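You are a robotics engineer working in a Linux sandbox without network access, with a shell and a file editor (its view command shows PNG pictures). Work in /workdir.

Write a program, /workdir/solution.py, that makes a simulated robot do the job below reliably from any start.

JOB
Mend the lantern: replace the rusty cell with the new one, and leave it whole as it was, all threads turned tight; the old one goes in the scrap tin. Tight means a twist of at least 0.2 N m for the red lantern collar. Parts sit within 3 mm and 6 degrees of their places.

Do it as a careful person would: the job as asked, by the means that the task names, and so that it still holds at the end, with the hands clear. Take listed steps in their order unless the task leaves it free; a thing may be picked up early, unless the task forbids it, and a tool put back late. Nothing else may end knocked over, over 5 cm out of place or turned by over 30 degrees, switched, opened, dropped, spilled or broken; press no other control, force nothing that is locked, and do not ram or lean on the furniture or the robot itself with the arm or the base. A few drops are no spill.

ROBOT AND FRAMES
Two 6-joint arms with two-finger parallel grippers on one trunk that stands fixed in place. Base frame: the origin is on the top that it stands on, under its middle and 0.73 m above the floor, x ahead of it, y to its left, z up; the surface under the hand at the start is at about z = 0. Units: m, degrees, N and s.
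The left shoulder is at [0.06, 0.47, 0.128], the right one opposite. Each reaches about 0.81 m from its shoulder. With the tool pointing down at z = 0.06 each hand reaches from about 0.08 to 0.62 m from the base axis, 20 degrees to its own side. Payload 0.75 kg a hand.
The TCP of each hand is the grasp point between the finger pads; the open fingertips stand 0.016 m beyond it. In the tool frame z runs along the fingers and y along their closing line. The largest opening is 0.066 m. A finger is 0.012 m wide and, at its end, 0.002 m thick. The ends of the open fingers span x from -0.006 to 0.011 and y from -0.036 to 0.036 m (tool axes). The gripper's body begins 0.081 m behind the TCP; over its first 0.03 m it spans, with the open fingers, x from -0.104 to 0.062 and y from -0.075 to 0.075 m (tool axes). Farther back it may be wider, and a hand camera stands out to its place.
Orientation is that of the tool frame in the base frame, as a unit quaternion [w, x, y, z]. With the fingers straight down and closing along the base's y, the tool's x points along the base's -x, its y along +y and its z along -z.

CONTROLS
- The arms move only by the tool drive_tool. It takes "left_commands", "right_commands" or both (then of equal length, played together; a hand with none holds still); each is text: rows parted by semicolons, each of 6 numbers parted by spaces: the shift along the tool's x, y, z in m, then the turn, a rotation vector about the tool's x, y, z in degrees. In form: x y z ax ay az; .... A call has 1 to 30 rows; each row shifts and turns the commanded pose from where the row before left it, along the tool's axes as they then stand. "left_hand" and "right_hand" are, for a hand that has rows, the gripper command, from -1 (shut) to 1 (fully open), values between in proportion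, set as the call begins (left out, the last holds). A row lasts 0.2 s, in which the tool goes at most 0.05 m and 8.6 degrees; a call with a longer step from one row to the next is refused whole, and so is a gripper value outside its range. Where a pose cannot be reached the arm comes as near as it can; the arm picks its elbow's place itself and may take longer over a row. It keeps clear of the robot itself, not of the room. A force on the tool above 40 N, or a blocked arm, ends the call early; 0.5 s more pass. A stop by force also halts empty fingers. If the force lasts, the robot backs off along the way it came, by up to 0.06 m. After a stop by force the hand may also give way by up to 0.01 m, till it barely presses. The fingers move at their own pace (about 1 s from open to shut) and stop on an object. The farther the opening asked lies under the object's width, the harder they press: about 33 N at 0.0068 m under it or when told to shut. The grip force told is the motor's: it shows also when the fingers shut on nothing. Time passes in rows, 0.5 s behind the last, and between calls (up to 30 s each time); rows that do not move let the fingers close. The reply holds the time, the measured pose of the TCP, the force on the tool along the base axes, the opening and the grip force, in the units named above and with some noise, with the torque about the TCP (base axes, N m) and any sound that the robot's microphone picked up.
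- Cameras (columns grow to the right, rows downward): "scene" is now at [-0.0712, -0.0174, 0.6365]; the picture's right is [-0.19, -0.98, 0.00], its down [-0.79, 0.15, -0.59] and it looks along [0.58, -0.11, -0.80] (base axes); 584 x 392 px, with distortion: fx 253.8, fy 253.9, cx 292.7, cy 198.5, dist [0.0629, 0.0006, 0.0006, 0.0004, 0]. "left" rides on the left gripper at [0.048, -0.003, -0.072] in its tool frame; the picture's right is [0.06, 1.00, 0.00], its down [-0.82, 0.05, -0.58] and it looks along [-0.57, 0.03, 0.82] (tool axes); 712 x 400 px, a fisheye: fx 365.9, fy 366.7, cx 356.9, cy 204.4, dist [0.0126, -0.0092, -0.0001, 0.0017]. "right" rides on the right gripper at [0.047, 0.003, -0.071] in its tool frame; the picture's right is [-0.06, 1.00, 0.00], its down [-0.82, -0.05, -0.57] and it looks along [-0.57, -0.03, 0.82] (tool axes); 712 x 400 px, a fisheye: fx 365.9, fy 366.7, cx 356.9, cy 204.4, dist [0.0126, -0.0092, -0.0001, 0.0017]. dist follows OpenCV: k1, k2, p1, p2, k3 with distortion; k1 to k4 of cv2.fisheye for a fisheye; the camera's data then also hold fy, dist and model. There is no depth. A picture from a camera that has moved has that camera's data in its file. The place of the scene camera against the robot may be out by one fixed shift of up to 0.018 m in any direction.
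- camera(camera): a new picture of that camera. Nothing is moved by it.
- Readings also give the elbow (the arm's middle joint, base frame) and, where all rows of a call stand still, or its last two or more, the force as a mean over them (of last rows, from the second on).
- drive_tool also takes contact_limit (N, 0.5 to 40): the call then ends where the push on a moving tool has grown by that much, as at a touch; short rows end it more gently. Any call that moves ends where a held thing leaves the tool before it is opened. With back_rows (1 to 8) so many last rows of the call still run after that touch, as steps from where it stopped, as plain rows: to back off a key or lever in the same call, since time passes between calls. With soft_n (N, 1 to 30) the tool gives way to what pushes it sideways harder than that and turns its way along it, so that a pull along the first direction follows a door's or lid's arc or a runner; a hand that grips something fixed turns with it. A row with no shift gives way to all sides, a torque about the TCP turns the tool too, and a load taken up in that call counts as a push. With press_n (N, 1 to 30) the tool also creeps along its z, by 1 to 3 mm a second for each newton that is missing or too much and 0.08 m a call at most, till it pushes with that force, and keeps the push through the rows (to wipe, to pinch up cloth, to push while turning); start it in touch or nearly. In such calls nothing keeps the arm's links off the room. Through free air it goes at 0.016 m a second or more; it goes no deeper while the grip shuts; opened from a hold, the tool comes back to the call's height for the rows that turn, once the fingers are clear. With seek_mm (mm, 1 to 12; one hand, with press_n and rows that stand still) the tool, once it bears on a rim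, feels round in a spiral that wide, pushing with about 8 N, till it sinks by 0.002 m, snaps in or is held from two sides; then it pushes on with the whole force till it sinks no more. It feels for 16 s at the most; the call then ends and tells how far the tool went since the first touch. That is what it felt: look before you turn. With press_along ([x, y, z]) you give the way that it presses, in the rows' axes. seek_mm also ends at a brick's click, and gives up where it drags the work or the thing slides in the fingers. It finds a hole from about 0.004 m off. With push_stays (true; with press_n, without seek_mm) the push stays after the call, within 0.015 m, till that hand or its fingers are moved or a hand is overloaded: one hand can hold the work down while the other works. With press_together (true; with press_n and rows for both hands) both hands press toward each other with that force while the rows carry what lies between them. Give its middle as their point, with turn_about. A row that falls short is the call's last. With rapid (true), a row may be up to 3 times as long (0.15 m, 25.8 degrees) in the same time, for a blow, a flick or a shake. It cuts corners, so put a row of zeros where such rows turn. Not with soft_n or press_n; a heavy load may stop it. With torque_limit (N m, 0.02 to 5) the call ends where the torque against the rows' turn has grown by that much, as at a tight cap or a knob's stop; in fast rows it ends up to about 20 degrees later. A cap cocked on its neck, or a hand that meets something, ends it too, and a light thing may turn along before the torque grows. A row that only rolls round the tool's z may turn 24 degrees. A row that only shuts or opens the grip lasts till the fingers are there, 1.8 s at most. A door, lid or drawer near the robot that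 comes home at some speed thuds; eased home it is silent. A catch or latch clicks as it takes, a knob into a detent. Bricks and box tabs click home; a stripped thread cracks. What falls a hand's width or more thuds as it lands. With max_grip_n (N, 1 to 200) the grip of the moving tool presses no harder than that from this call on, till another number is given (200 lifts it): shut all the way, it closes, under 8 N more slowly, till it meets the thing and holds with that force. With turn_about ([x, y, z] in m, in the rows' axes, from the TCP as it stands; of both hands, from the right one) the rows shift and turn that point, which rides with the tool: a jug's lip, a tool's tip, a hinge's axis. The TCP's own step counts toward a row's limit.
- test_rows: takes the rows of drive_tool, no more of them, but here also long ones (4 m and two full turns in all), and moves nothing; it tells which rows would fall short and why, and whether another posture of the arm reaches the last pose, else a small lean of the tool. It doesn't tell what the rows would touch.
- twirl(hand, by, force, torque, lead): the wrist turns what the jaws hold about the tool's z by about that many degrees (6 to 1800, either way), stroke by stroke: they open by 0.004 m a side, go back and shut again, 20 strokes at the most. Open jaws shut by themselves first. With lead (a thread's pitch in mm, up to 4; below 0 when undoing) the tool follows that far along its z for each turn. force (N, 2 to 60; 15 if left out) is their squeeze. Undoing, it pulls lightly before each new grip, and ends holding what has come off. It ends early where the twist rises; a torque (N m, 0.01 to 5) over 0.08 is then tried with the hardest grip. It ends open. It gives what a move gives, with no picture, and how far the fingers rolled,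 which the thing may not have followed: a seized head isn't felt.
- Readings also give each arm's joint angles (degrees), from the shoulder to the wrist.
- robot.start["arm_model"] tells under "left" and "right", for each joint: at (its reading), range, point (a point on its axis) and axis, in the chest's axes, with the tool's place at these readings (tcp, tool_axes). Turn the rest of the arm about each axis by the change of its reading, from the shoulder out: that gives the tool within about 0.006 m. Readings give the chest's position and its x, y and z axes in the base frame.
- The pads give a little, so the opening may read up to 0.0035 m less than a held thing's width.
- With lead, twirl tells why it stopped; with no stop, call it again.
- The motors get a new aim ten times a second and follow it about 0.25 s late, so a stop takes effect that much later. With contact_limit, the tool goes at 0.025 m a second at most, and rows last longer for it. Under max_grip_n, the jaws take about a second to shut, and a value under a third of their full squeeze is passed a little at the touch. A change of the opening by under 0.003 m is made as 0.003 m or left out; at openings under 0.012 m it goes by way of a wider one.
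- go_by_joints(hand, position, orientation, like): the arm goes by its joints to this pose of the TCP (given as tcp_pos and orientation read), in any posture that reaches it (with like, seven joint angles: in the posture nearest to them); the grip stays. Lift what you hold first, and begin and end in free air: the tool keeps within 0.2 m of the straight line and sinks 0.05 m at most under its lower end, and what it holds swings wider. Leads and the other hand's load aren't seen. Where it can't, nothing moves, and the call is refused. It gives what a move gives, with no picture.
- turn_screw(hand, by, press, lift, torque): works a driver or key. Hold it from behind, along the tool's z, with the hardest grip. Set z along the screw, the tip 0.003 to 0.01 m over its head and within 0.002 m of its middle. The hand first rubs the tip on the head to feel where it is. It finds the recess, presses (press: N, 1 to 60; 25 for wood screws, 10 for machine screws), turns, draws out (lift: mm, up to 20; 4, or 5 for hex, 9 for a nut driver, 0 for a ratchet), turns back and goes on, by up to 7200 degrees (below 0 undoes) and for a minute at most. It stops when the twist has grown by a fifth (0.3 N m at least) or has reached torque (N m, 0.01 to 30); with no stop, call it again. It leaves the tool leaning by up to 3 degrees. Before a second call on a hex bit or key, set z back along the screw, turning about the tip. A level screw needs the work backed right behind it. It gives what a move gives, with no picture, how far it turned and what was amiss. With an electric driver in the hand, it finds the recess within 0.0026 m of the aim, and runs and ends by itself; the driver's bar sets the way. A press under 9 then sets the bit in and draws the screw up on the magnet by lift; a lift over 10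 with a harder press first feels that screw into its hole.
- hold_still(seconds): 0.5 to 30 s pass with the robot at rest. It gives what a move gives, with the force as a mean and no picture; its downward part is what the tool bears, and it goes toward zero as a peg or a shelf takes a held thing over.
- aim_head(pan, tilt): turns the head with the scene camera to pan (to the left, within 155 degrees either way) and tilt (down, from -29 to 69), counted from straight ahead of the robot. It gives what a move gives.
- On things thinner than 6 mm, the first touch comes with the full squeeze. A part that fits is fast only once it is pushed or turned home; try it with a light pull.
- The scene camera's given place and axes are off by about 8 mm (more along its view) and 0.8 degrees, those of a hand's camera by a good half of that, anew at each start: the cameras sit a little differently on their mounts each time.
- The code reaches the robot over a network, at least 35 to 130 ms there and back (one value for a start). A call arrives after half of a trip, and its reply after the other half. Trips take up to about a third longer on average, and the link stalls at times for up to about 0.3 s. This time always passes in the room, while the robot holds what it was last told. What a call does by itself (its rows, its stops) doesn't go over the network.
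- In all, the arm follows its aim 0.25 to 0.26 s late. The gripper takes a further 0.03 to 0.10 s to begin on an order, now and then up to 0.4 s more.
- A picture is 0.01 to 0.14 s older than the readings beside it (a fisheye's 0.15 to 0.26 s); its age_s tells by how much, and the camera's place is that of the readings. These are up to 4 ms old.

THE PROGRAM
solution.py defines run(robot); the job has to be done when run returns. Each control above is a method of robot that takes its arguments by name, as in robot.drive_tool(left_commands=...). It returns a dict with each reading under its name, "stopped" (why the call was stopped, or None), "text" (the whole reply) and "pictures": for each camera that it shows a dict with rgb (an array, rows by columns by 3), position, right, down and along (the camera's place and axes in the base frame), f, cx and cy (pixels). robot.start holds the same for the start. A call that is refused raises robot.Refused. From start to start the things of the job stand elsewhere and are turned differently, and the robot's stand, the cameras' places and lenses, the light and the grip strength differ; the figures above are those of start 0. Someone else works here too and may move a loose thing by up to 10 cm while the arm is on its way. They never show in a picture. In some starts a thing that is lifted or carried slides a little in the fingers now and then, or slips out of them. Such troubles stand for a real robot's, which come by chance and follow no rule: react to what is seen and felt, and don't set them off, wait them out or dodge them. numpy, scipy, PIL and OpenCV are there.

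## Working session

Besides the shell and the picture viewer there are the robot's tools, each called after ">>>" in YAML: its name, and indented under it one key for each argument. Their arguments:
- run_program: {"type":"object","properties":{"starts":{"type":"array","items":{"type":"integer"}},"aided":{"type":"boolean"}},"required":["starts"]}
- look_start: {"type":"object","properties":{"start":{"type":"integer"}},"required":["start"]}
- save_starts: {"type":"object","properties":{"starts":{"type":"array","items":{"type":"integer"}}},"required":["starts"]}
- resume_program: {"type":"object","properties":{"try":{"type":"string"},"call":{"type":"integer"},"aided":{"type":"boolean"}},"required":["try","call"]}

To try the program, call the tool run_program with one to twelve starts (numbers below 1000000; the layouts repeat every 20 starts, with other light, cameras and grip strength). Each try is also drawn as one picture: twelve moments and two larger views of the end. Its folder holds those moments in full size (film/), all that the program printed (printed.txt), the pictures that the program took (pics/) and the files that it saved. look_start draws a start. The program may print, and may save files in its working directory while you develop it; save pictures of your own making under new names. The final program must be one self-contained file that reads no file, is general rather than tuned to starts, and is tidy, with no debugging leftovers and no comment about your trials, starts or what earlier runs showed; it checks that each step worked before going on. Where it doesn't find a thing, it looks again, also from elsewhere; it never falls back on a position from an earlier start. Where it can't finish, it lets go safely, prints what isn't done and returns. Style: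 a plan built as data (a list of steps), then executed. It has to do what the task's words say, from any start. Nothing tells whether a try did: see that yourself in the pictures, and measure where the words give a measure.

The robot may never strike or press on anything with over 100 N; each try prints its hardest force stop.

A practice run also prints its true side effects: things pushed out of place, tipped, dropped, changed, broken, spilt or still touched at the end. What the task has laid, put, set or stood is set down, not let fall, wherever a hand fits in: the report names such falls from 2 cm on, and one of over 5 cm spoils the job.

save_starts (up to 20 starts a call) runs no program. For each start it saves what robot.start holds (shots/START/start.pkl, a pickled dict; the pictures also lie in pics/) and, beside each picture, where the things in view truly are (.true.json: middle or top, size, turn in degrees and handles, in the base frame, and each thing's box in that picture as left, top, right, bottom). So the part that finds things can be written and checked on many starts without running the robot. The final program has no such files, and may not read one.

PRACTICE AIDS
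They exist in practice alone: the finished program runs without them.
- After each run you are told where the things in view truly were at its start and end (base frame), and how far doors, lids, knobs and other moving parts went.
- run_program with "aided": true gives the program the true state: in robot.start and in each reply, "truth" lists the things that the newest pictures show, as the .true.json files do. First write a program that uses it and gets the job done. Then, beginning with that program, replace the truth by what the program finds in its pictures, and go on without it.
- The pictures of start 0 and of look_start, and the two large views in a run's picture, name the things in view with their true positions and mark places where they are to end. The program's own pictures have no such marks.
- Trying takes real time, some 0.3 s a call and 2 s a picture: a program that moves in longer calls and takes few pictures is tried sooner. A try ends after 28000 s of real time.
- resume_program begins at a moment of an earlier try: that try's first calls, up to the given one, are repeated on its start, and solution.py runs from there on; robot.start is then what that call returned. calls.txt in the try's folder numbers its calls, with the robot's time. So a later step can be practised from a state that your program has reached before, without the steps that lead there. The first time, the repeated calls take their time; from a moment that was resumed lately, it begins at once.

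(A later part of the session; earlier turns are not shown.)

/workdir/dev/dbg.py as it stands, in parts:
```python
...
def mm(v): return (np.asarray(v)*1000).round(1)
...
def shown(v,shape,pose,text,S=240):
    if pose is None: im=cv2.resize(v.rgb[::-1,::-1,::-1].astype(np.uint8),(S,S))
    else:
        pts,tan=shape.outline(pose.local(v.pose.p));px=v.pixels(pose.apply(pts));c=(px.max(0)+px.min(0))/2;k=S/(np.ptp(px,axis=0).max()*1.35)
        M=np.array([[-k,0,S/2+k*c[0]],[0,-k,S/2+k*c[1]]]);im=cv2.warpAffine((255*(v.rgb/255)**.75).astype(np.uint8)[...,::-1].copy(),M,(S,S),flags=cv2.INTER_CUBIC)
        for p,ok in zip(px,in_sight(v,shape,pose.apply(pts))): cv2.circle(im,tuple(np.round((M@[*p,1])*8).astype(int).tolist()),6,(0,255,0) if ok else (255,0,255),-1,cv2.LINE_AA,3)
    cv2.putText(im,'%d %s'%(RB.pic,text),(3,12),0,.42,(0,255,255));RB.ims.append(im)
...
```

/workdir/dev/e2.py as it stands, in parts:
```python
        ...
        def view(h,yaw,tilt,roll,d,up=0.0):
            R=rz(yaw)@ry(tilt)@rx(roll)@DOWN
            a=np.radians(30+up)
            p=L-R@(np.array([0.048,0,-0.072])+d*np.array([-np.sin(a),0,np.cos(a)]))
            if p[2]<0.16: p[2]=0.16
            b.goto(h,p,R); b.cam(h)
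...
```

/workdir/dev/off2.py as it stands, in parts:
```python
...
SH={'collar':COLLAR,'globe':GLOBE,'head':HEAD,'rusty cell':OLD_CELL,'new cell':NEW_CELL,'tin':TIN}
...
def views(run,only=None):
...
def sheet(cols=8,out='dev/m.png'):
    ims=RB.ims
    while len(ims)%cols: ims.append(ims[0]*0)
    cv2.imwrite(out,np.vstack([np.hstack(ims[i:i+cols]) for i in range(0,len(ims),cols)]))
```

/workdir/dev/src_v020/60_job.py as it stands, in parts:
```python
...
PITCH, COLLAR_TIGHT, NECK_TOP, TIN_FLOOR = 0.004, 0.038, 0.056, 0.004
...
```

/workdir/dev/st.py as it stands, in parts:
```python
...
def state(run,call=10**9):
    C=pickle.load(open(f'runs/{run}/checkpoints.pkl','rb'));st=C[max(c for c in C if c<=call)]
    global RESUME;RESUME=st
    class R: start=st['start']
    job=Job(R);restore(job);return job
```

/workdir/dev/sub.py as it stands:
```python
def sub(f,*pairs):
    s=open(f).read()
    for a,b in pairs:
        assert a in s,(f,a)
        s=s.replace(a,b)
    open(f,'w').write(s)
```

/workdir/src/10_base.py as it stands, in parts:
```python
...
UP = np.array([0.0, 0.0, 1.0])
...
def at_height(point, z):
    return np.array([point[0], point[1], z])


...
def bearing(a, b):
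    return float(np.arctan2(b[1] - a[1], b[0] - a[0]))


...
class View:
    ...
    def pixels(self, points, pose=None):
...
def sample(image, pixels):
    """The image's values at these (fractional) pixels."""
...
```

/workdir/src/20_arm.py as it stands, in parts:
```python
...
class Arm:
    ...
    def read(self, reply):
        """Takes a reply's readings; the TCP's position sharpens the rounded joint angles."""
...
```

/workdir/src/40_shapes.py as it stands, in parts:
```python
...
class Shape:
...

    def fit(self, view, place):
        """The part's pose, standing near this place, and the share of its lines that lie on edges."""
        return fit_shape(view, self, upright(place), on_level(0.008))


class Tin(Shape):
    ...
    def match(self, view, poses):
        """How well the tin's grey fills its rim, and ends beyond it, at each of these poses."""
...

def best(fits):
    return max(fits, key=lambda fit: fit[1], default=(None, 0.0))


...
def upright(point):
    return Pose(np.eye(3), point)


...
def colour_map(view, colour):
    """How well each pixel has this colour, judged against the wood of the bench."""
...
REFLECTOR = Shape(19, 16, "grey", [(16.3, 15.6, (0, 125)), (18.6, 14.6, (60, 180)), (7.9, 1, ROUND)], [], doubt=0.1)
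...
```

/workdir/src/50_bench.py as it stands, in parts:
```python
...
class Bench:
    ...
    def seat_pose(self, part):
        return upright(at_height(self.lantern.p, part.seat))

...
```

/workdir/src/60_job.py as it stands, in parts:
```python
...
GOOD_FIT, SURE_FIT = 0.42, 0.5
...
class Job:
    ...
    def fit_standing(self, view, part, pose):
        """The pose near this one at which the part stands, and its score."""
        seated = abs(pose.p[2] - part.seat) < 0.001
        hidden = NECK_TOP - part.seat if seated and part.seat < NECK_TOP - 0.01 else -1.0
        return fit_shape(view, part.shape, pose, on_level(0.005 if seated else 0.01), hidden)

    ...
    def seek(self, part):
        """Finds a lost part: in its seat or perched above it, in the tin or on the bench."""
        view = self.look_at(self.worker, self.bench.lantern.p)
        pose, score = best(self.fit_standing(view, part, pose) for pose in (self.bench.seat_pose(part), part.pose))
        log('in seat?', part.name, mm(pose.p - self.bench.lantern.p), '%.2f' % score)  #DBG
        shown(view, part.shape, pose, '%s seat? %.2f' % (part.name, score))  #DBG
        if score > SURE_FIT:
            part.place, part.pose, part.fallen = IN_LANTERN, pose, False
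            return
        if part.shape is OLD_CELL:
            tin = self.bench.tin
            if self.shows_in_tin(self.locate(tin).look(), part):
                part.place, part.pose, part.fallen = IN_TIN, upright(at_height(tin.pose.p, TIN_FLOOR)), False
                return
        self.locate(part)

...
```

```bash
cd /workdir; sed -n 331,620p src/60_job.py
```

```text
        part.place, part.pose = place, Pose(pose.R if part.fallen else np.eye(3), at_height(pose.p, point[2]))
        arm.release()
        arm.move(at_least(arm.pose, part.top + 0.03), stride=0.008)
        return True

    def set_down(self, arm, takers):
        """Sets the held part where the takers reach it, after a look whether that spot is still bare."""
        bench, part = self.bench, arm.held
        pose = bench.landing(arm, takers)
        point, yaw = (pose @ arm.grip).p, yaw_of(pose)
        log('landing', mm(point), dg(yaw))  #DBG
        bench.taken.append(at_height(point, 0.0))
        view = self.hover(arm, pose, point[2] + bench.ceiling() - 0.014)
        around = bench_grid(at_height(point, 0.01), 0.03, 0.005)
        around = around[in_sight(view, None, around)]
        covered = sum(sample(colour_map(view, colour), view.pixels(around)).sum() for colour in ("blue", "dull", "red"))
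        log('bare?', len(around), '%.1f' % covered)  #DBG
        if covered > 15:
            raise Mishap(f"something stands where the {part.name} was to go")
        self.hover(arm, carry_pose(arm.grip, point, yaw, part.tilt))
        if not self.land(arm, point, ON_BENCH):
            raise Mishap(f"the {part.name} did not come to rest on the bench")
        bench.taken.pop()
        if not part.fallen:
            self.refine(arm, part)

    def into_lantern(self, arm):
        bench, part = self.bench, arm.held
        neck, point = CAPPED_NECK if bench.parts["head"].place == IN_LANTERN else NECK, bench.seat_pose(part).p
        for aim in AIMS:
            view = self.hover(arm, next(bench.ways_down(arm, point, bench.at(IN_LANTERN)), None), part.rim)
            pose, score = fit_shape(view, neck, upright(at_height(point, 0.0)), on_level(0.004))
            log('neck', mm(pose.p - bench.lantern.p), '%.2f' % score)  #DBG
            shown(view, neck, pose, 'neck %.2f' % score)  #DBG
            if score > GOOD_FIT and gap(pose.p, bench.lantern.p) < 0.006:
                point = at_height(pose.p, part.seat)
            if self.land(arm, point + aim, IN_LANTERN, part.rim):
                if part.shape is not COLLAR:
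                    self.refine(arm, part)
                return
        raise Mishap(f"the {part.name} does not go into its place")

    def into_tin(self, arm):
        part, tin = arm.held, self.bench.tin
        point, yaw = tin.pose.p, bearing(arm.shoulder, tin.pose.p)
        self.travel(arm, self.bench.lifted(arm, carry_pose(arm.grip, point + about_z(yaw) @ [-0.035, 0, 0.095], yaw)))
        view = self.check_grip(arm)
        pose, score = TIN.fit_near(view, tin.pose)
        log('tin', mm(pose.p), mm(pose.p - point), '%.2f' % score)  #DBG
        shown(view, TIN, pose, 'tin %.2f' % score)  #DBG
        if score > GOOD_FIT:
            tin.pose = pose
        else:
            self.locate(tin, arm)
        floor = at_height(tin.pose.p, TIN_FLOOR)
        self.hover(arm, next(self.bench.ways_down(arm, floor, [tin]), None), tin.top)
        if not self.land(arm, floor, IN_TIN):
            raise Mishap(f"the {part.name} did not come to rest in the tin")
        if not self.shows_in_tin(arm.look(), part):
            self.doubt(part)
            raise Mishap(f"the {part.name} does not show in the tin")

    def advance(self, part, goal):
        """Moves a part once: to its goal or, to stand it up or to hand it over, to a spot of the bench."""
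        bench, finder = self.bench, None
        if part.place == ON_BENCH:
            finder = self.locate(part)
            if part.fallen:
                return self.turn_over(part, finder)
            if goal == ON_BENCH:
                return
        ends = [part.pose.p] + {ON_BENCH: [], IN_TIN: [bench.tin.pose.p], IN_LANTERN: [bench.lantern.p]}[goal]
        arms = [self.worker, self.helper] if part.place == ON_BENCH else [self.worker]
        arm, takers = next((arm for arm in arms if least_lean(arm, *ends) is not None), None), [self.worker]
        if arm is None:
            arm, takers, goal, ends = self.arm_for(part.pose.p), self.arms, ON_BENCH, ends[:1]
        if goal == ON_BENCH:
            ends.append(next(bench.free_spots(part, takers), part.pose.p))
        lean = least_lean(arm, *ends)
        if lean is None:
            raise Trouble(f"the {part.name} is out of reach")
        log('transfer', part.name, arm.side, 'lean', dg(lean), goal, mm(ends[-1]))  #DBG
        self.survey(arm)
        if finder and arm is not finder:
            self.locate(part, arm)
        self.pick(arm, part, lean)
        if goal == ON_BENCH:
            self.set_down(arm, takers)
        elif goal == IN_TIN:
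            self.into_tin(arm)
        else:
            self.into_lantern(arm)

    # ---- the collar's thread

    def at_collar(self, height, turn):
        """The upright hand's pose at the collar, when that has its underside at this height."""
        centre = self.bench.lantern.p
        point = at_height(centre, height + self.bench.parts["collar"].hold)
        return grasp_pose(point, bearing(self.worker.shoulder, centre) + turn, 0.0)

    def grip_collar(self, height, turn):
        """Rolls the open hand round the collar to this turn, and shuts it."""
        arm, goal = self.worker, self.at_collar(height, turn)
        if gap(arm.pose.p, goal.p) > 0.01 or arm.pose.p[2] > goal.p[2] + 0.02:
            self.travel(arm, at_least(self.at_collar(height, 0.0), LANTERN_TOP + 0.026), within=0.0015)
            arm.move(self.at_collar(0.078, 0.0), stride=0.008, within=0.0015)
            arm.move(self.at_collar(height, 0.0), stride=0.006)
        arm.roll(wrapped(yaw_of(arm.pose) - yaw_of(goal) + turn) - turn)
        arm.move(goal, stride=0.006, within=0.001)
        arm.set_opening(0, max_grip_n=SQUEEZE)
        if abs(arm.opening - self.bench.parts["collar"].width) > 0.004:
            raise Mishap("the fingers did not close on the collar")

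    def collar_is_free(self):
        """Raises the gripped collar a little, and sees whether the lantern's foot stays down."""
        arm, start = self.worker, self.worker.pose
        arm.move(start.shifted(0.008 * UP), stride=0.004)
        view = arm.look()
        cameras = [self.bench.lantern.shifted(rise * UP).inverse() @ view.pose for rise in (0, arm.pose.p[2] - start.p[2])]
        misses = see_foot(view, cameras[0], 12)
        log('free?', mm(arm.pose.p - start.p), [(len(misses(c)), round(float(np.median(misses(c))), 1)) for c in cameras], arm.force)  #DBG
        arm.move(start.shifted(0.001 * UP), stride=0.003)
        stayed, risen = (misses(camera) for camera in cameras)
        return not len(stayed) or abs(np.median(stayed)) < abs(np.median(risen))

    def turn_until_tight(self):
        """Turns the collar stroke by stroke until the twist has grown enough above that of free running."""
        arm, growth = self.worker, 0.0
        while growth < TIGHT_TWIST:
            sunk = PITCH * sum(angle for angle, _ in self.twists) / (2 * np.pi)
            if sunk > 6 * PITCH:
                raise Trouble("the collar does not get tight")
            self.grip_collar(max(COLLAR_TIGHT, self.bench.parts["collar"].seat - sunk), np.pi / 2)
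            arm.nudge([0, 0, -0.002, 0, 0, 0])
            turned = 0.0
            trace = []  #DBG
            while turned < 3.1 and growth < TIGHT_TWIST:
                angle = np.radians(20 if growth < 0.08 else 8 if growth < 0.2 else 4)
                arm.roll(angle, -PITCH * angle / (2 * np.pi), pace=0.12)
                turned += angle
                self.twists.append((angle, arm.moment[2]))
                growth = arm.moment[2] - np.median([twist for _, twist in self.twists[:20]])
                trace.append('%.2f/%.0f/%.0f' % (arm.moment[2], arm.force[2], arm.pose.p[2] * 1000))  #DBG
            log('screw', '%.1f' % (sunk * 1000), *trace)  #DBG
            arm.release()
        return sum(angle for angle, _ in self.twists) / (2 * np.pi)

    # ---- the steps of the plan

    def find_lantern(self):
        bench = self.bench
        for pan in (0, 25, -25):
            bench.overview = self.look_over(pan)
            foot = spot_colour(bench.overview, FOOT, bench_grid([0.3, 0, 0], 0.3, 0.006), 1)
            if foot and foot[0][1] > 0.6:
                break
        else:
            raise Trouble("the lantern is not to be found")
        bench.place_lantern(upright(foot[0][0]))
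        self.worker, self.helper = sorted(self.arms, key=lambda arm: gap(arm.shoulder, bench.lantern.p))
        self.survey(self.worker)
        self.aligned(bench.overview)

    def find_loose_things(self):
        for part in self.bench.at(ON_BENCH):
            part.pose = next((upright(place) for place in self.hints(self.bench.overview, part)), None)
        for part in self.bench.at(ON_BENCH):
            self.locate(part)
        self.bench.map_clutter()

    def unscrew(self):
        arm, collar = self.worker, self.bench.parts["collar"]
        for stroke in range(14):
            self.grip_collar(min(COLLAR_TIGHT + stroke * PITCH / 2, collar.seat), -np.pi / 2)
            arm.roll(-np.pi, PITCH / 2)
            log('undo', stroke, mm(arm.pose.p), arm.force, arm.moment, arm.opening)  #DBG
            undone = COLLAR_TIGHT + (stroke + 1) * PITCH / 2 > collar.seat and self.collar_is_free()
            arm.release()
            if undone:
                arm.roll(np.pi / 2)
                return
        raise Trouble("the collar does not come off")

    def put(self, name, goal):
        part = self.bench.parts[name]
        for _ in range(8):
            if part.place == ON_HEAD or part.place == goal and part.settled:
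                return
            self.advance(part, goal)
        raise Trouble(f"the {name} could not be put {goal}")

    def screw_down(self):
        """A collar that binds before it has run down its thread is undone and started anew."""
        if self.turn_until_tight() < 2.3:
            self.twists = []
            self.unscrew()
            raise Mishap("the collar binds too early")

    def withdraw(self):
        self.rise(self.worker)  #DBG
        self.look_at(self.worker, self.bench.lantern.p)  #DBG
        for arm in self.arms:
            self.park(arm)
        self.look_over()  #DBG

    # ---- when something goes wrong

    def free_hands(self):
        """Opens the hands that carry nothing, notes what they have lost, and raises both."""
        for arm in self.arms:
            if arm.held and not arm.holds():
                self.doubt(arm.held)
            if not arm.holds() and (arm.held or not arm.parked):
                arm.release()
            self.rise(arm)

    def unload(self):
        for arm in self.arms:
            if arm.held:
                self.set_down(arm, [arm])

    def recover(self):
        """Sets down what is still held, and finds what has been moved or lost."""
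        self.free_hands()
        self.unload()
        if self.worker.calibrated:
            for part in self.bench.at(ON_BENCH):
                if part is not self.bench.tin or not self.bench.at(IN_TIN):
                    self.locate(part)
            for part in self.bench.at(LOST):
                self.seek(part)

    def carry_out(self, step, *arguments):
        for attempt in range(6):
            try:
                if attempt:
                    self.recover()
                return step(self, *arguments)
            except (Mishap, self.robot.Refused) as mishap:
                print(f"Mishap: {mishap}.")
                log('MISHAP', mishap)  #DBG
        raise Trouble("there were too many mishaps")

    def give_up(self):
        """Sets down what is held and takes the hands away, as far as that can be done."""
        for action in (self.free_hands, self.unload, self.free_hands, self.unload, self.withdraw):
            try:
                action()
            except (Trouble, self.robot.Refused) as trouble:
                print(f"While letting go: {trouble}.")


PLAN = [
    ("find the lantern", Job.find_lantern),
    ("find the new cell and the scrap tin", Job.find_loose_things),
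    ("unscrew the collar", Job.unscrew),
    ("take the collar off", Job.put, "collar", ON_BENCH),
    ("take the globe off", Job.put, "globe", ON_BENCH),
    ("take the light head with its reflector off", Job.put, "head", ON_BENCH),
    ("put the rusty cell in the scrap tin", Job.put, "rusty cell", IN_TIN),
    ("put the new cell in", Job.put, "new cell", IN_LANTERN),
    ("put the light head back", Job.put, "head", IN_LANTERN),
    ("put the reflector back, if it has come off", Job.put, "reflector", IN_LANTERN),
    ("put the globe back", Job.put, "globe", IN_LANTERN),
    ("put the collar back", Job.put, "collar", IN_LANTERN),
    ("screw the collar tight", Job.screw_down),
    ("take the hands away", Job.withdraw),
]


def run(robot):
    job = Job(robot)
    first = restore(job)  #DBG
    for index, (_, *step) in enumerate(PLAN):
        if index < first: continue  #DBG
        checkpoint(job, index)  #DBG
        log('STEP', _)  #DBG
        try:
            job.carry_out(*step)
        except Trouble as trouble:
            log('TROUBLE', trouble)  #DBG
            job.give_up()
            print(f"Stopped: {trouble}. Not done: " + "; ".join(entry[0] for entry in PLAN[index:]) + ".")
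            return
    print("The lantern is mended.")
```

```bash
cd /workdir; ls runs | tail -15; grep -H "in seat?" runs/02[3-7]*/notes.txt runs/02[0-2]*/notes.txt 2>/dev/null | cut -c1-160 | tail -40; cat dev/dbg.py; cat dev/slip.py; cat dev/st.py; cat dev/sum.sh
```

```text
024_start62
025_start62
026_start62
027_start81
027_start83
027_start86
027_start88
027_start92
027_start93
027_start94
027_start95
027_start96
027_start97
027_start98
027_start99
runs/025_start62/notes.txt:#319 t424 in seat? head [-2.3  2.5 56. ] 0.86
runs/027_start81/notes.txt:#475 t622 in seat? new cell [-7.   8.7  8. ] 0.27
runs/027_start94/notes.txt:#513 t657 in seat? rusty cell [-4.   4.3  8. ] 0.45
runs/027_start97/notes.txt:#424 t550 in seat? rusty cell [-3.6  4.1  8. ] 0.48
runs/027_start97/notes.txt:#497 t658 in seat? rusty cell [-5.   3.2  8. ] 0.39
runs/022_start60/notes.txt:#223 t301 in seat? globe [-5.1  3.5 59. ] 0.27
runs/022_start60/notes.txt:#329 t470 in seat? head [-5.4  7.2 56. ] 0.28
runs/022_start60/notes.txt:#435 t617 in seat? rusty cell [-3.8  4.   8. ] 0.27
runs/022_start60/notes.txt:#560 t786 in seat? new cell [-7.4  8.6  8. ] 0.34
runs/022_start63/notes.txt:#167 t231 in seat? globe [-4.2  3.3 59. ] 0.23
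runs/022_start65/notes.txt:#268 t365 in seat? head [-5.7  8.4 56. ] 0.23
runs/022_start67/notes.txt:#421 t592 in seat? new cell [-6.9  8.6  8. ] 0.21
runs/022_start69/notes.txt:#184 t248 in seat? collar [ 5.4 -6.6 51. ] 0.32
runs/022_start69/notes.txt:#652 t961 in seat? rusty cell [-4.2  4.   8. ] 0.39
runs/022_start71/notes.txt:#192 t254 in seat? collar [ 2.5 -7.7 51. ] 0.25
runs/022_start71/notes.txt:#311 t419 in seat? rusty cell [ 2.5 -7.4  8. ] 0.55
runs/022_start71/notes.txt:#421 t579 in seat? rusty cell [ 2.6 -7.6  8. ] 0.55
runs/022_start71/notes.txt:#524 t722 in seat? rusty cell [ 2.6 -7.4  8. ] 0.55
runs/022_start71/notes.txt:#670 t959 in seat? rusty cell [ 2.8 -7.   8. ] 0.48
runs/022_start74/notes.txt:#126 t174 in seat? collar [-2.   2.1 51. ] 0.59
runs/022_start74/notes.txt:#318 t432 in seat? head [-0.7  0.9 56. ] 0.54
runs/022_start74/notes.txt:#467 t624 in seat? new cell [5.9 8.1 8. ] 0.18


import pickle, time, traceback
np.set_printoptions(precision=3, suppress=True, linewidth=200)
SHORT={'white light head':'head','silver reflector':'refl','clear lantern globe':'globe','red lantern collar':'collar','red lantern foot':'foot','cell':'new','rusty cell':'old','scrap tin':'tin'}
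class Rec:
    def __init__(s, robot):
        s._r=robot; s.start=robot.start; s.Refused=robot.Refused; s.log=[]; s.f=open('notes.txt','w'); s.last=robot.start; s.seen={}; s.views=[]; s.ims=[]; s.pic=0; s.checkpoints={}
        if globals().get('RESUME'): s.start=RESUME['start']; s.log=[('skip',{},{})]*RESUME['call']
    def __getattr__(s, name):
        def f(**k):
            r=getattr(s._r,name)(**k)
            s.log.append((name,k,{a:b for a,b in r.items() if a!='pictures'}))
            if name=='camera': s.pic=len(s.log); s.data=r['pictures'][k['camera']]
            if 'clock' in r: s.last=r
            extra=[l for l in r['text'].split('\n') if l and not l.startswith(('clock','left','right','chest','head pan','taken','stop','hardest'))]
            if extra or r['stopped']: log('   [%s]'%name,r['stopped'],extra)
            if name=='camera' and r.get('truth'):
                T=r['truth']['things'] if isinstance(r['truth'],dict) else r['truth']; out=[]
                for t in T:
                    if 'centre' in t and t['name'] in SHORT:
                        c=np.array(t['centre'])*1000;o=s.seen.get(t['name'])
                        if o is None or abs(o[0]-c).max()>1.5 or abs(o[1]-t.get('tilt',0))>1.5:
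                            s.seen[t['name']]=c,t.get('tilt',0);out.append('%s %d %d %d y%d t%d'%(SHORT[t['name']],*c.round(),t['yaw'],t.get('tilt',0)))
                if out: log('          TRUE',' | '.join(out))
            return r
        return f
def log(*a): print('#%d t%.0f'%(len(RB.log),RB.last['clock']),*a,file=RB.f,flush=True)
def mm(v): return (np.asarray(v)*1000).round(1)
def dg(v): return np.degrees(v).round(1)
def seen(arm,v):
    T=RB.log[-1][2].get('truth')
    RB.views.append(dict(i=RB.pic,side=arm.side,data={k:x for k,x in RB.data.items() if k!='rgb'},pose=(v.pose.R,v.pose.p),tool=(v.tool.R,v.tool.p),joints=v.joints,opening=v.opening,truth=T,
        held=arm.held and (arm.held.name,arm.grip.R,arm.grip.p)))
def shown(v,shape,pose,text,S=240):
    if pose is None: im=cv2.resize(v.rgb[::-1,::-1,::-1].astype(np.uint8),(S,S))
    else:
        pts,tan=shape.outline(pose.local(v.pose.p));px=v.pixels(pose.apply(pts));c=(px.max(0)+px.min(0))/2;k=S/(np.ptp(px,axis=0).max()*1.35)
        M=np.array([[-k,0,S/2+k*c[0]],[0,-k,S/2+k*c[1]]]);im=cv2.warpAffine((255*(v.rgb/255)**.75).astype(np.uint8)[...,::-1].copy(),M,(S,S),flags=cv2.INTER_CUBIC)
        for p,ok in zip(px,in_sight(v,shape,pose.apply(pts))): cv2.circle(im,tuple(np.round((M@[*p,1])*8).astype(int).tolist()),6,(0,255,0) if ok else (255,0,255),-1,cv2.LINE_AA,3)
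    cv2.putText(im,'%d %s'%(RB.pic,text),(3,12),0,.42,(0,255,255));RB.ims.append(im)
def P2(p): return None if p is None else (p.R,p.p)
def UP2(p): return None if p is None else Pose(*p)
ARMKEYS='offsets slack command joints origin calibrated parked opening squeeze force moment'.split()
def checkpoint(job,index):
    B=job.bench;o=B.overview
    st=dict(index=index,start={k:(v if k!='pictures' else {c:dict(d,rgb=np.zeros((4,4,3),np.uint8)) for c,d in v.items()}) for k,v in RB.start.items() if k!='truth'},
        lantern=P2(B.lantern),worker=job.worker.side,clutter=B.clutter,parts={n:{k:(P2(v) if k=='pose' else v) for k,v in p.__dict__.items() if k in('pose','place','fallen','tilt')} for n,p in B.parts.items()},
        arms=[dict({k:getattr(a,k) for k in ARMKEYS},mount=P2(a.mount)) for a in job.arms],
        overview=o and dict(rgb=cv2.imencode('.jpg',o.rgb.astype(np.uint8),[1,95])[1].tobytes(),f=o.f[0],fy=o.f[1],cx=o.centre[0],cy=o.centre[1],dist=o.k[:5],position=o.pose.p,right=o.pose.R[:,0],down=o.pose.R[:,1],along=o.pose.R[:,2]))
    RB.checkpoints[len(RB.log)]=st
def restore(job):
    st=globals().get('RESUME');B=job.bench
    if not st: return 0
    B.lantern=UP2(st['lantern']);B.clutter=st['clutter']
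    for n,d in st['parts'].items(): B.parts[n].__dict__.update(d,pose=UP2(d['pose']))
    if B.parts['reflector'].place!=ON_HEAD: B.parts['head'].shape=BARE_HEAD
    for a,d in zip(job.arms,st['arms']):
        for k in ARMKEYS: setattr(a,k,d[k])
        a.mount=UP2(d['mount'])
    job.worker,job.helper=job.arms if st['worker']=='left' else job.arms[::-1]
    o=st['overview'];B.overview=View(dict(o,rgb=cv2.imdecode(np.frombuffer(o['rgb'],np.uint8),1)))
    return st['index']
_run=run
def run(robot):
    global RB
    RB=Rec(robot)
    try: _run(RB)
    except Exception: log(traceback.format_exc()); raise
    finally:
        pickle.dump(({a:b for a,b in RB.start.items() if a!='pictures'},RB.log,RB.views),open('log.pkl','wb'))
        pickle.dump(RB.checkpoints,open('checkpoints.pkl','wb'))
        ims=RB.ims
        if ims:
            while len(ims)%8: ims.append(ims[0]*0)
            cv2.imwrite('fits.jpg',np.vstack([np.hstack(ims[i:i+8]) for i in range(0,len(ims),8)]))

SLIP=dict(rng=None,armed=None,p=0.45,done=set())
_grasp=Job.grasp
def grasp(self,arm,part,pose):
    if SLIP['rng'] is None: SLIP['rng']=np.random.default_rng(int(abs(self.worker.offsets).sum()*1e7))
    key=(part.name,part.place);SLIP['armed']=None
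    _grasp(self,arm,part,pose)
    if not part.fallen and key not in SLIP['done'] and SLIP['rng'].random()<SLIP['p']: SLIP['armed']=SLIP['rng'].uniform(-.1,1.1)
    SLIP['done'].add(key)
Job.grasp=grasp
_follow=Arm.follow
def follow(self,way):
    if self.held and SLIP['armed'] is not None and gap(self.forward(way[-1]).p,self.forward(self.joints).p)>.04:
        k=int(np.clip(SLIP['armed'],0,1)*len(way));SLIP['armed']=None
        if k: _follow(self,way[:k])
        log('DROP',self.held.name,'%d/%d'%(k,len(way)),mm((self.pose@self.grip).p-JOB[0].bench.lantern.p))
        rest=(way[k:k+2]+[way[-1]]*2)[:2] if k else [self.joints]*2
        self.send([self.command+q-self.joints for q in rest],opening=self.held.width+.009)
        self.set_opening(.066)
        self.held.width+=1
        try: raise Mishap('dev slip')
        finally: SLIP['fix']=self.held
    _follow(self,way)
Arm.follow=follow
JOB=[]
_init=Job.__init__
def init(self,robot): _init(self,robot);JOB[:]=[self];SLIP.update(rng=None,armed=None,done=set())
Job.__init__=init
_fh=Job.free_hands
def fh(self):
    try: _fh(self)
    finally:
        if SLIP.get('fix'): SLIP.pop('fix').width-=1
Job.free_hands=fh
exec(open('dev/off2.py').read())
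def state(run,call=10**9):
    C=pickle.load(open(f'runs/{run}/checkpoints.pkl','rb'));st=C[max(c for c in C if c<=call)]
    global RESUME;RESUME=st
    class R: start=st['start']
    job=Job(R);restore(job);return job
#!/bin/bash
# key events of a run
for d in runs/$1_*; do echo "== $d $(tail -1 $d/notes.txt | cut -d' ' -f1-2) $(tail -1 $d/printed.txt | cut -c1-90)"; grep -E "MISHAP|TROUBLE|Error|turn over|in seat|DROP" $d/notes.txt | cut -c1-150; done
```

```bash
cd /workdir; grep -nE "in seat|MISHAP|DROP|TRUE.*old" runs/022_start71/notes.txt | cut -c1-200 | head -40; cat dev/off2.py; cat dev/pp.py
```

```text
26:#186 t248 DROP collar 12/15 [-62.5 126.4 147.2]
28:#188 t250 MISHAP dev slip
30:#192 t254 in seat? collar [ 2.5 -7.7 51. ] 0.25
65:#287 t389           TRUE head 339 300 16 y60 t111 | refl 307 324 8 y-44 t0 | old 331 49 51 y-90 t11
72:#305 t412 MISHAP the fingers did not close on the rusty cell
73:#311 t419 in seat? rusty cell [ 2.5 -7.4  8. ] 0.55
97:#415 t571 MISHAP the fingers did not close on the rusty cell
98:#421 t579 in seat? rusty cell [ 2.6 -7.6  8. ] 0.55
122:#518 t714 MISHAP the fingers did not close on the rusty cell
123:#524 t722 in seat? rusty cell [ 2.6 -7.4  8. ] 0.55
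156:#664 t952 MISHAP the fingers did not close on the rusty cell
157:#670 t959 in seat? rusty cell [ 2.8 -7.   8. ] 0.48
import sys,pickle,time,glob,json;sys.path.insert(0,'.')
import numpy as np
from PIL import Image
exec(''.join(open(f).read() for f in sorted(glob.glob('src/*.py'))))
exec(open('dev/dbg.py').read().split('_run=run')[0])
class RBc: pass
RB=RBc();RB.ims=[];RB.pic=0;RB.log=[];RB.last={'clock':0};RB.f=sys.stdout
SH={'collar':COLLAR,'globe':GLOBE,'head':HEAD,'rusty cell':OLD_CELL,'new cell':NEW_CELL,'tin':TIN}
TN={'collar':'red lantern collar','globe':'clear lantern globe','head':'white light head','rusty cell':'rusty cell','new cell':'cell','tin':'scrap tin','refl':'silver reflector'}
def views(run,only=None):
    st,lg,V=pickle.load(open(f'runs/{run}/log.pkl','rb'));files=sorted(f for f in glob.glob(f'runs/{run}/pics/*.png') if not f.split('/')[-1].startswith('000_'))
    files.sort(key=lambda f:int(f.split('/')[-1].split('_')[0]))
    cams=[i+1 for i,l in enumerate(lg) if l[0]=='camera'];F=dict(zip(cams,files))
    for d in V:
        if only and d['i'] not in only: continue
        v=View(dict(d['data'],rgb=np.array(Image.open(F[d['i']]).convert('RGB'))));v.pose=Pose(*d['pose']);v.tool=Pose(*d['tool']);v.joints=d['joints'];v.opening=d['opening'];v.i=d['i'];v.truth=d['truth'];v.side=d['side'];v.file=F[d['i']]
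        if d['held']: v.held=(v.tool@Pose(*d['held'][1:]),SH[d['held'][0]])
        RB.pic=v.i
        yield v
def true(v,name):
    T=v.truth or []
    for t in (T['things'] if isinstance(T,dict) else T):
        if t['name']==TN[name] and 'centre' in t: return t
def sheet(cols=8,out='dev/m.png'):
    ims=RB.ims
    while len(ims)%cols: ims.append(ims[0]*0)
    cv2.imwrite(out,np.vstack([np.hstack(ims[i:i+cols]) for i in range(0,len(ims),cols)]))
import sys
exec(open('dev/off2.py').read())
run=sys.argv[1];ids=[int(a) for a in sys.argv[2:]]
ims=[]
for v in views(run,ids):
    im=(255*(v.rgb/255)**.8).astype(np.uint8)[::-1,::-1,::-1].copy();cv2.putText(im,str(v.i),(4,16),0,.6,(0,255,255));ims.append(im)
while len(ims)%2: ims.append(ims[0]*0)
cv2.imwrite('dev/m.png',np.vstack([np.hstack(ims[i:i+2]) for i in range(0,len(ims),2)]))
```

```bash
cd /workdir; sed -n 50,75p runs/022_start71/notes.txt | cut -c1-220; cat > dev/seat.py <<'E'
exec(open('dev/st.py').read())
import re
ims=[]
for f in sorted(glob.glob('runs/02[2-7]*/notes.txt')):
    run=f.split('/')[1]
    for l in open(f):
        m=re.match(r'#(\d+) t\d+ in seat\? (.*?) \[(.*)\] (\S+)',l)
        if not m: continue
        i=int(m[1]);name=m[2]
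        try: v=next(views(run,[i]));job=state(run,i)
        except Exception as e: print(run,i,'err',repr(e)[:80]);continue
        part=job.bench.parts[name];pose=job.bench.seat_pose(part)
        pose,score=job.fit_standing(v,part,pose)
        a=bearing(pose.p,v.pose.p)+np.linspace(-.9,.9,7);r=part.shape.radius*.95
        pts=np.array([pose.p+[r*np.cos(x),r*np.sin(x),z] for x in a for z in part.shape.height*np.array([.82,.92])])
        col=sample(colour_map(v,part.shape.colour),v.pixels(pts)).mean()
        print(run,i,name,mm(pose.p-job.bench.lantern.p),'%.2f col %.2f'%(score,col))
        shown(v,part.shape,pose,'%s %.2f c%.2f'%(run[-7:],score,col))
sheet(6)
E
python dev/seat.py
```

```text
#247 t334 refine globe [150.1  59.5   0. ] [ 0.3 -0.6  0. ] 0.66
#247 t334 STEP take the light head with its reflector off
#247 t334 transfer head left lean 0.0 set_down [310. 320.   0.]
#253 t342 refine head [327.1  62.6  56. ] [-0.5  1.2  0. ] 0.76
#264 t357 lower False 104.1(1.7,0.4)F1.9 100.9(0.7,0.7)F1.9 98.2(-0.5,-0.2)F1.6 94.7(-0.4,-0.6)F1.8 92.3(-0.5,-0.0)F1.8 89.5(-0.6,0.1)F1.8 86.2(-0.8,-0.2)F1.8 83.3(-0.6,0.4)F2.0 81.8(-0.4,0.5)F1.9 79.2(-0.3,0.6)F2.1 maxF
#265 t359 closed head 0.0375 22.8 [327.5  62.3  79. ]
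#269 t364           TRUE refl 330 59 105 y-93 t1
#269 t364 in hand head w 0.0369 at [326.5  62.5  89.4] change [ 1.  -0.3  2.7] tilt [-58.6   0.4] 0.23 0.23
#273 t371           TRUE head 334 304 17 y36 t111 | refl 314 319 110 y-79 t28 | foot 330 45 36 y-90 t11
#273 t371 in hand head w 0.0363 at [310.8 320.7  90.2] change [-0.9  0.1  4.5] tilt [-30.4   0.1] 0.22 0.22
#273 t371 bare? 78 0.0
#277 t375           TRUE refl 315 318 33 y-84 t38
#277 t375 in hand head w 0.0363 at [313.3 318.2  16.3] change [-3.3 -0.1  1.2] tilt [-113.8    0. ] 0.26 0.26
#282 t382 lower True 35.7(1.7,-0.7)F6.1 30.9(1.4,-0.4)F1.8 28.8(1.1,0.1)F2.0 25.5(0.7,0.4)F1.7 25.2(0.5,0.4)F12.4 maxF 6.1
#283 t383 put head True [-0.7 -0.4  2.2] tilt [-17.8   0.5]
#287 t389           TRUE head 339 300 16 y60 t111 | refl 307 324 8 y-44 t0 | old 331 49 51 y-90 t11
#287 t389 refine head [299.9 327.8   0. ] [-9.3  8.2  0. ] 0.34
#287 t389 STEP put the rusty cell in the scrap tin
#287 t389 transfer rusty cell left lean 0.0 set_down [190. -20.   0.]
#293 t395 refine rusty cell [330.   54.2   8. ] [ 2.3 -7.2  0. ] 0.45
#304 t410 lower False 99.1(-1.9,0.4)F1.4 98.2(-1.9,0.8)F2.0 93.9(-0.6,0.1)F1.8 91.0(1.3,1.1)F2.0 87.5(1.7,0.2)F1.9 85.6(1.5,0.5)F2.0 82.1(1.2,1.0)F2.0 79.3(1.3,0.5)F1.9 77.5(1.3,-0.2)F1.8 74.2(0.8,-1.3)F0.0 maxF 2.0
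#305 t412 closed rusty cell 0.0487 22.9 [326.6  54.4  72.9]
#305 t412 MISHAP the fingers did not close on the rusty cell
#311 t419 in seat? rusty cell [ 2.5 -7.4  8. ] 0.55
#315 t423 recognise collar (array([264.2, 189.3,   0. ]), array([0., 0.])) 0.96
#318 t426 recognise globe (array([150.1,  59.5,   0. ]), array([0., 0.])) 0.74
022_start60 223 globe [-5.1  3.5 59. ] 0.27 col 0.67
022_start60 329 head [-5.4  7.2 56. ] 0.28 col 0.00
022_start60 435 rusty cell [-3.8  4.   8. ] 0.27 col 0.00
022_start60 560 new cell [-7.4  8.6  8. ] 0.34 col 0.00
022_start63 167 globe [-4.2  3.3 59. ] 0.23 col 0.65
022_start65 268 head [-5.7  8.4 56. ] 0.23 col 0.00
022_start67 421 new cell [-6.9  8.6  8. ] 0.21 col 0.00
022_start69 184 collar [ 5.4 -6.6 51. ] 0.32 col 0.14
022_start69 652 rusty cell [-4.2  4.   8. ] 0.39 col 0.00
022_start71 192 collar [ 2.5 -7.7 51. ] 0.25 col 0.14
022_start71 311 rusty cell [ 2.5 -7.4  8. ] 0.55 col 0.91
022_start71 421 rusty cell [ 2.6 -7.6  8. ] 0.55 col 0.96
022_start71 524 rusty cell [ 2.6 -7.4  8. ] 0.55 col 0.97
022_start71 670 rusty cell [ 2.8 -7.   8. ] 0.48 col 0.98
022_start74 126 collar [-2.   2.1 51. ] 0.59 col 1.00
022_start74 318 head [-0.7  0.9 56. ] 0.54 col 0.57
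022_start74 467 new cell [5.9 8.1 8. ] 0.18 col 0.75
025_start62 319 head [-0.3  6.  56. ] 0.25 col 1.00
027_start81 475 new cell [-7.   8.7  8. ] 0.27 col 0.00
027_start94 513 rusty cell [-4.   4.3  8. ] 0.45 col 0.00
027_start97 424 rusty cell [-3.6  4.1  8. ] 0.48 col 0.00
027_start97 497 rusty cell [-5.   3.2  8. ] 0.39 col 0.00
```

```bash
cd /workdir; cat > dev/seat2.py <<'E'
exec(open('dev/st.py').read())
import re
def wall(v,shape,pose):
    a=bearing(pose.p,v.pose.p)+np.linspace(-.9,.9,7);r=shape.radius*.95
    pts=np.array([pose.p+[r*np.cos(x),r*np.sin(x),z] for x in a for z in shape.height*np.array([.82,.92])])
    return sample(colour_map(v,shape.colour),v.pixels(pts)).mean()
SH2=dict(SH,reflector=REFLECTOR);SH['reflector']=REFLECTOR
res={}
for f in sorted(glob.glob('runs/02[5-7]*/notes.txt')):
    run=f.split('/')[1];want={}
    for l in open(f):
        m=re.match(r'#(\d+) t\d+ refine (.*?) \[(.*?)\] \[.*\] (\S+)',l)
        if m: want[int(m[1])]=(m[2],np.array(m[3].split(),float)/1000,float(m[4]))
    try:
      for v in views(run,list(want)):
        name,p,s=want[v.i]
        if p[2]>0.001: res.setdefault(name,[]).append(round(float(wall(v,SH2[name],upright(p))),2))
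    except Exception as e: print(run,repr(e))
for k,x in res.items(): print(k,sorted(x))
E
python dev/seat2.py
```

```text
head [0.0, 0.02, 0.03, 0.04, 0.06, 0.06, 0.06, 0.08, 0.08, 0.08, 0.08, 0.09, 0.11, 0.11, 0.11, 0.12, 0.12, 0.12, 0.14, 0.15, 0.16, 0.2, 0.21, 0.22, 0.22, 0.3, 0.94]
rusty cell [0.0, 0.84, 0.88, 0.92, 0.94, 0.96, 0.96, 0.96, 0.96, 0.98, 0.98, 0.99, 1.0]
new cell [0.84, 1.0, 1.0, 1.0, 1.0, 1.0, 1.0, 1.0, 1.0, 1.0, 1.0, 1.0, 1.0]
reflector [0.02]
globe [0.06, 0.77, 0.78, 0.78, 0.78, 0.79, 0.81, 0.83, 0.84, 0.84, 0.84, 0.85, 0.85, 0.87, 0.87, 0.87, 0.89, 0.9, 0.9, 0.91, 0.92, 0.93, 0.93, 0.94, 0.95, 0.97, 0.97]
```

```bash
cd /workdir; cat >> dev/seat2.py <<'E'
RB.ims.clear()
for f in sorted(glob.glob('runs/02[5-7]*/notes.txt')):
    run=f.split('/')[1];want={}
    for l in open(f):
        m=re.match(r'#(\d+) t\d+ refine (.*?) \[(.*?)\] \[.*\] (\S+)',l)
        if m: want[int(m[1])]=(m[2],np.array(m[3].split(),float)/1000,float(m[4]))
    for v in views(run,list(want)):
        name,p,s=want[v.i]
        if p[2]>0.001 and name in('rusty cell','globe') and wall(v,SH2[name],upright(p))<0.5: print(run,v.i,name,p,s);shown(v,SH2[name],upright(p),run,S=400)
sheet(2)
E
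python dev/seat2.py | tail -3
```

```text
globe [0.06, 0.77, 0.78, 0.78, 0.78, 0.79, 0.81, 0.83, 0.84, 0.84, 0.84, 0.85, 0.85, 0.87, 0.87, 0.87, 0.89, 0.9, 0.9, 0.91, 0.92, 0.93, 0.93, 0.94, 0.95, 0.97, 0.97]
025_start62 372 rusty cell [0.278 0.161 0.008] 0.82
026_start62 738 globe [0.28  0.159 0.059] 0.58
```

View /workdir/dev/m.png

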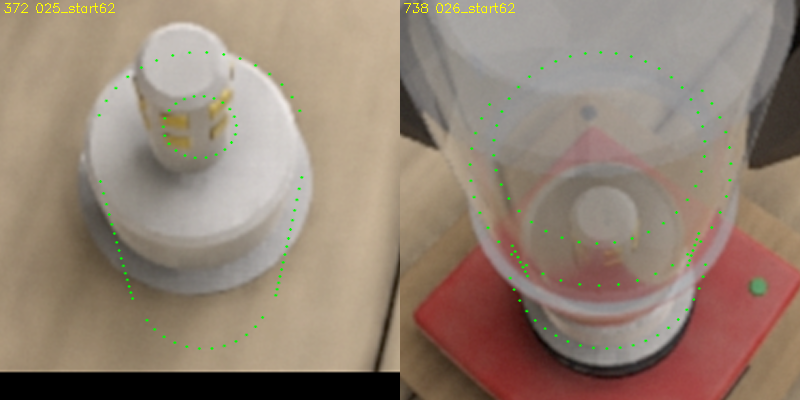

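```bash
cd /workdir; cat > dev/e30.py <<'E'
exec(open('dev/sub.py').read())
sub('src/40_shapes.py',
('''    def fit(self, view, place):
        """The part's pose, standing near this place''','''    def shows_colour(self, view, pose):
        """Whether the part's wall has its colour; grey, which may be clear or mirroring, always passes."""
        wall = facing_arc(view, pose.p + 0.87 * self.height * UP, 0.95 * self.radius)
        return self.colour == "grey" or sample(colour_map(view, self.colour), wall).mean() > 0.3

    def fit(self, view, place):
        """The part's pose, standing near this place'''),
('''def best(fits):''','''def facing_arc(view, centre, radius):
    """Pixels of that piece of a level circle which faces the eye."""
    angles = bearing(centre, view.pose.p) + np.linspace(-0.6, 0.6, 9)
    return view.pixels(centre + radius * np.c_[np.cos(angles), np.sin(angles), 0 * angles])


def best(fits):'''))
sub('src/60_job.py',
("        if score > SURE_FIT:\n","        if score > SURE_FIT and part.shape.shows_colour(view, pose):\n"),
('''        centre = self.bench.lantern.p
        angles = bearing(centre, view.pose.p) + np.linspace(-0.6, 0.6, 9)
        flange = centre + np.c_[0.0225 * np.cos(angles), 0.0225 * np.sin(angles), 0 * angles + NECK_TOP + 0.001]
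        share = np.median(sample(view.rgb, view.pixels(flange))) / np.percentile(view.rgb, 80)
''','''        flange = facing_arc(view, at_height(self.bench.lantern.p, NECK_TOP + 0.001), 0.0225)
        share = np.median(sample(view.rgb, flange)) / np.percentile(view.rgb, 80)
'''))
E
python dev/e30.py; for s in 93 94; do echo == $s; grep -n -A14 "STEP take the globe off" runs/027_start$s/notes.txt | cut -c1-330; done
```

```text
== 93
37:#213 t283 STEP take the globe off
38-#213 t283 transfer globe left lean 0.0 on the bench [190. -20.   0.]
39-#217 t290 refine globe [323.4 103.3  59. ] [ 0.3 -0.7  0. ] 0.73
40-#230 t308 lower False 133.5(-0.2,-0.6)F2.1 124.2(0.3,0.2)F2.1 121.1(0.1,0.4)F2.0 118.2(0.1,0.2)F2.3 114.4(0.3,-0.1)F2.1 111.6(-0.3,0.7)F2.2 109.0(0.3,0.1)F2.1 107.0(0.2,0.1)F2.2 106.4(0.3,0.3)F2.2 105.6(0.2,0.1)F2.0 maxF 2.3
41-#231 t310 closed globe 0.0435 24.1 [323.4 103.3 102.5]
42-#248 t324 draw 2.6(-0.7,0.7) 4.0(-0.7,0.7) 9.7(0.3,-0.2) 13.9(0.2,0.2) 19.4(0.4,-0.1) 22.2(-0.0,0.5) 23.2(0.8,-0.9) 25.3(-0.8,1.5) 31.2(-0.2,1.0) 36.6(0.9,0.2) 39.6(0.7,0.1) 41.9(0.1,-0.7) 42.6(-0.6,0.2) 48.2(-0.0,-0.4) 50.2(-0.5,0.1) 54.0(0.7,0.3) 59.5(-0.5,-0.6)
43-#251 t327           TRUE head 330 109 156 y-90 t0 | refl 330 109 161 y-90 t0 | globe 330 110 162 y-90 t0 | old 330 110 43 y-90 t0
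44-#251 t327 in hand globe w 0.0435 at [322.6 102.8 129.9] change [ 0.1 -0.1  0.1] tilt [82.8  0.2] 0.62
45-#251 t327 flange 0.20
46-#281 t370 lower True 173.8(0.3,1.0)F0.1 168.3(0.5,0.4)F0.9 163.1(-0.1,-0.1)F0.5 158.6(-0.3,0.1)F1.8 149.6(-0.3,-0.1)F1.7 140.3(-0.2,-0.4)F1.6 131.5(-0.3,-0.3)F1.6 121.0(0.1,-1.0)F1.9 119.5(-0.3,-0.7)F1.4 115.0(0.2,-1.0)F1.6 113.3(-0.2,-0.4)F1.6 110.2(-0.4,-0.5)F1.7 107.3(-0.5,-0.4)F2.0 104.2(-0.2,-0.1)F1.8 102.4(-0.6,0.7)F5.0
47-#282 t371 put globe True [ 0.7 -1.  -0.2] tilt [114.8   0.4]
48-#286 t376           TRUE head 330 109 85 y-89 t0 | refl 330 110 90 y-86 t0 | globe 331 109 92 y-90 t0
49-#286 t376 flange 0.79
50-#286 t376 MISHAP the light head came along with the globe
51-#291 t382 recognise collar (array([250.8, 259.6,   0. ]), array([0., 0.])) 0.98
== 94
37:#209 t274 STEP take the globe off
38-#209 t274 transfer globe left lean 0.0 on the bench [170.  20.   0.]
39-#214 t281 refine globe [319.4 106.9  59. ] [-1.7  1.   0. ] 0.71
40-#226 t298 lower False 131.9(0.3,0.1)F2.0 128.5(0.3,0.0)F2.2 125.3(-1.0,-0.8)F1.7 122.3(-1.1,0.1)F2.0 119.4(-0.4,-0.4)F2.2 115.2(-0.3,-0.0)F1.2 113.5(0.1,-0.3)F2.3 109.7(0.0,-0.5)F1.8 108.3(-0.4,0.3)F2.2 106.7(-0.1,0.3)F2.3 105.9(-0.0,-0.0)F2.3 maxF 2.3
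41-#227 t300 closed globe 0.0435 25.9 [319.3 107.3 104.7]
42-#244 t313 draw 0.7(-1.0,0.4) 4.1(-1.1,0.0) 9.3(0.3,0.1) 13.7(0.0,-0.2) 17.9(-0.4,-0.3) 20.5(-0.7,0.0) 27.6(-0.7,-0.3) 27.5(-0.0,-0.1) 30.8(1.3,0.4) 35.8(0.0,0.3) 38.2(0.0,-0.1) 40.6(-0.4,0.3) 44.3(-0.6,0.2) 49.8(0.2,-0.8) 51.3(0.5,0.6) 56.9(-0.1,0.0) 58.7(0.1,-0.5)
43-#247 t316           TRUE head 327 111 149 y-90 t7 | refl 328 112 154 y-90 t7 | globe 328 112 159 y-90 t0 | old 329 111 43 y-90 t0
44-#247 t316 in hand globe w 0.0435 at [319.2 106.9 126.4] change [-0.2 -0.1  0.3] tilt [118.5   0.1] 0.54
45-#247 t316 flange 0.20
46-#275 t355 lower True 173.0(-0.1,0.6)F-1.7 166.5(-0.3,0.8)F0.3 160.5(0.7,-0.2)F1.0 155.1(0.9,-0.6)F1.2 149.3(0.3,-0.3)F1.9 140.2(0.1,-0.1)F1.5 130.8(-0.0,-0.1)F1.6 125.9(-0.6,0.1)F1.7 122.2(-0.0,-0.7)F1.6 120.1(-0.5,-0.4)F1.8 115.0(-0.4,-0.2)F0.4 113.8(-0.4,-0.5)F1.9 110.8(-0.3,-0.4)F1.9 106.6(-0.4,-0.2)F1.8 104.8(-0.3,-0.4)F5
47-#276 t357 put globe True [ 0.5  0.1 -0.3] tilt [121.8   0.3]
48-#280 t362           TRUE head 330 111 85 y-90 t0 | refl 329 111 90 y-92 t0 | globe 329 111 92 y-90 t0
49-#280 t362 flange 0.64
50-#280 t362 MISHAP the light head came along with the globe
51-#286 t368 recognise collar (array([230.3, 258.8,   0. ]), array([0., 0.])) 0.85
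```

```bash
cd /workdir; python - <<'E'
import glob,re
rows=[]
for f in sorted(glob.glob('runs/0*/notes.txt')):
    L=open(f).read().split('\n');step=''
    for i,l in enumerate(L):
        if 'STEP' in l: step=l
        m=re.search(r'closed globe (\S+) (\S+) \[(.*)\]',l)
        if m and 'globe off' in step:
            nxt=' '.join(L[i+1:i+7]);fl=re.search(r'flange (\S+)',nxt);ih=re.search(r'in hand globe w (\S+) at .*?change \[(.*?)\]',nxt)
            hd=re.search(r'head \d+ -?\d+ (\d+)',nxt)
            rows.append((float(m[1]),float(m[2]),m[3].split()[2],f.split('/')[1],fl and fl[1],hd and hd[1],ih and ih[1]))
for r in sorted(rows): print(*r)
E
```

```text
0.0352 23.8 31.6 022_start63 None None None
0.0354 22.3 41.7 022_start63 None None None
0.0354 23.3 40.4 022_start63 None None None
0.0354 23.5 41.9 022_start63 None None None
0.0434 22.4 104.6 022_start71 0.78 None 0.0434
0.0435 22.5 105.3 018_start26 None None 0.0435
0.0435 22.7 104.1 022_start62 0.20 None 0.0435
0.0435 22.7 105. 027_start98 0.84 None 0.0435
0.0435 23.0 105. 022_start62 0.21 None 0.0435
0.0435 23.3 103.6 022_start62 0.20 140 0.0435
0.0435 23.5 104.2 022_start62 0.20 None 0.0435
0.0435 23.5 104.7 022_start62 0.21 None 0.0435
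0.0435 23.7 105.1 023_start62 0.82 None 0.0435
0.0435 23.8 105.3 022_start62 0.20 None 0.0435
0.0435 24.1 102.5 027_start93 0.20 156 0.0435
0.0435 24.3 104.9 027_start88 0.67 None 0.0435
0.0435 25.4 105.6 027_start94 0.76 None 0.0435
0.0435 25.4 105.9 027_start93 0.85 None 0.0435
0.0435 25.9 104.7 027_start94 0.20 149 0.0435
0.0435 27.0 103.7 027_start92 0.84 None 0.0435
0.0435 27.2 104.6 018_start30 None None 0.0435
0.0436 22.0 104.4 018_start24 None None 0.0436
0.0436 22.2 104.4 027_start86 0.76 None 0.0436
0.0436 23.6 104.8 027_start97 0.94 None 0.0436
0.0436 23.9 105.6 022_start74 0.75 None 0.0436
0.0436 24.2 103.8 018_start31 None None 0.0436
0.0436 25.9 105.3 016_start16 None None 0.0436
0.0437 22.1 104.2 018_start21 None None 0.0437
0.0437 22.4 104. 021_start21 0.81 85 0.0437
0.0437 22.7 29.5 022_start60 None None 0.0437
0.0437 22.8 104.4 022_start65 0.94 None 0.0437
0.0437 22.9 104.3 027_start81 0.73 None 0.0437
0.0437 23.0 104.4 018_start22 None 85 0.0437
0.0437 23.1 105.6 018_start28 None None 0.0437
0.0437 23.3 102.9 022_start74 0.18 135 0.0437
0.0437 23.6 105.5 027_start96 0.79 None 0.0436
0.0438 21.5 104.3 022_start60 0.77 None 0.0438
0.0438 22.6 105.3 022_start67 0.76 None 0.0438
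0.0438 23.6 105. 016_start3 None None 0.0438
0.0438 23.8 104.1 018_start36 None None 0.0438
0.0438 26.0 104.6 015_start16 None None 0.0438
0.0439 22.8 104.3 018_start29 None None 0.0439
0.044 21.7 105.3 018_start25 None None 0.044
0.044 21.8 104.1 018_start20 None 85 0.044
0.044 23.4 105.9 022_start63 0.82 None 0.044
0.0441 22.4 104.6 021_start27 0.82 85 0.0441
0.0441 22.7 104. 016_start7 None None 0.0441
0.0441 22.8 104.5 027_start95 0.93 None 0.0441
0.0441 23.8 105.5 018_start27 None 156 0.0441
0.0442 21.4 104.4 022_start69 0.91 85 0.0442
0.0442 22.5 104.7 027_start99 0.94 None 0.0442
0.0442 25.7 105.2 027_start83 0.92 None 0.0442
```

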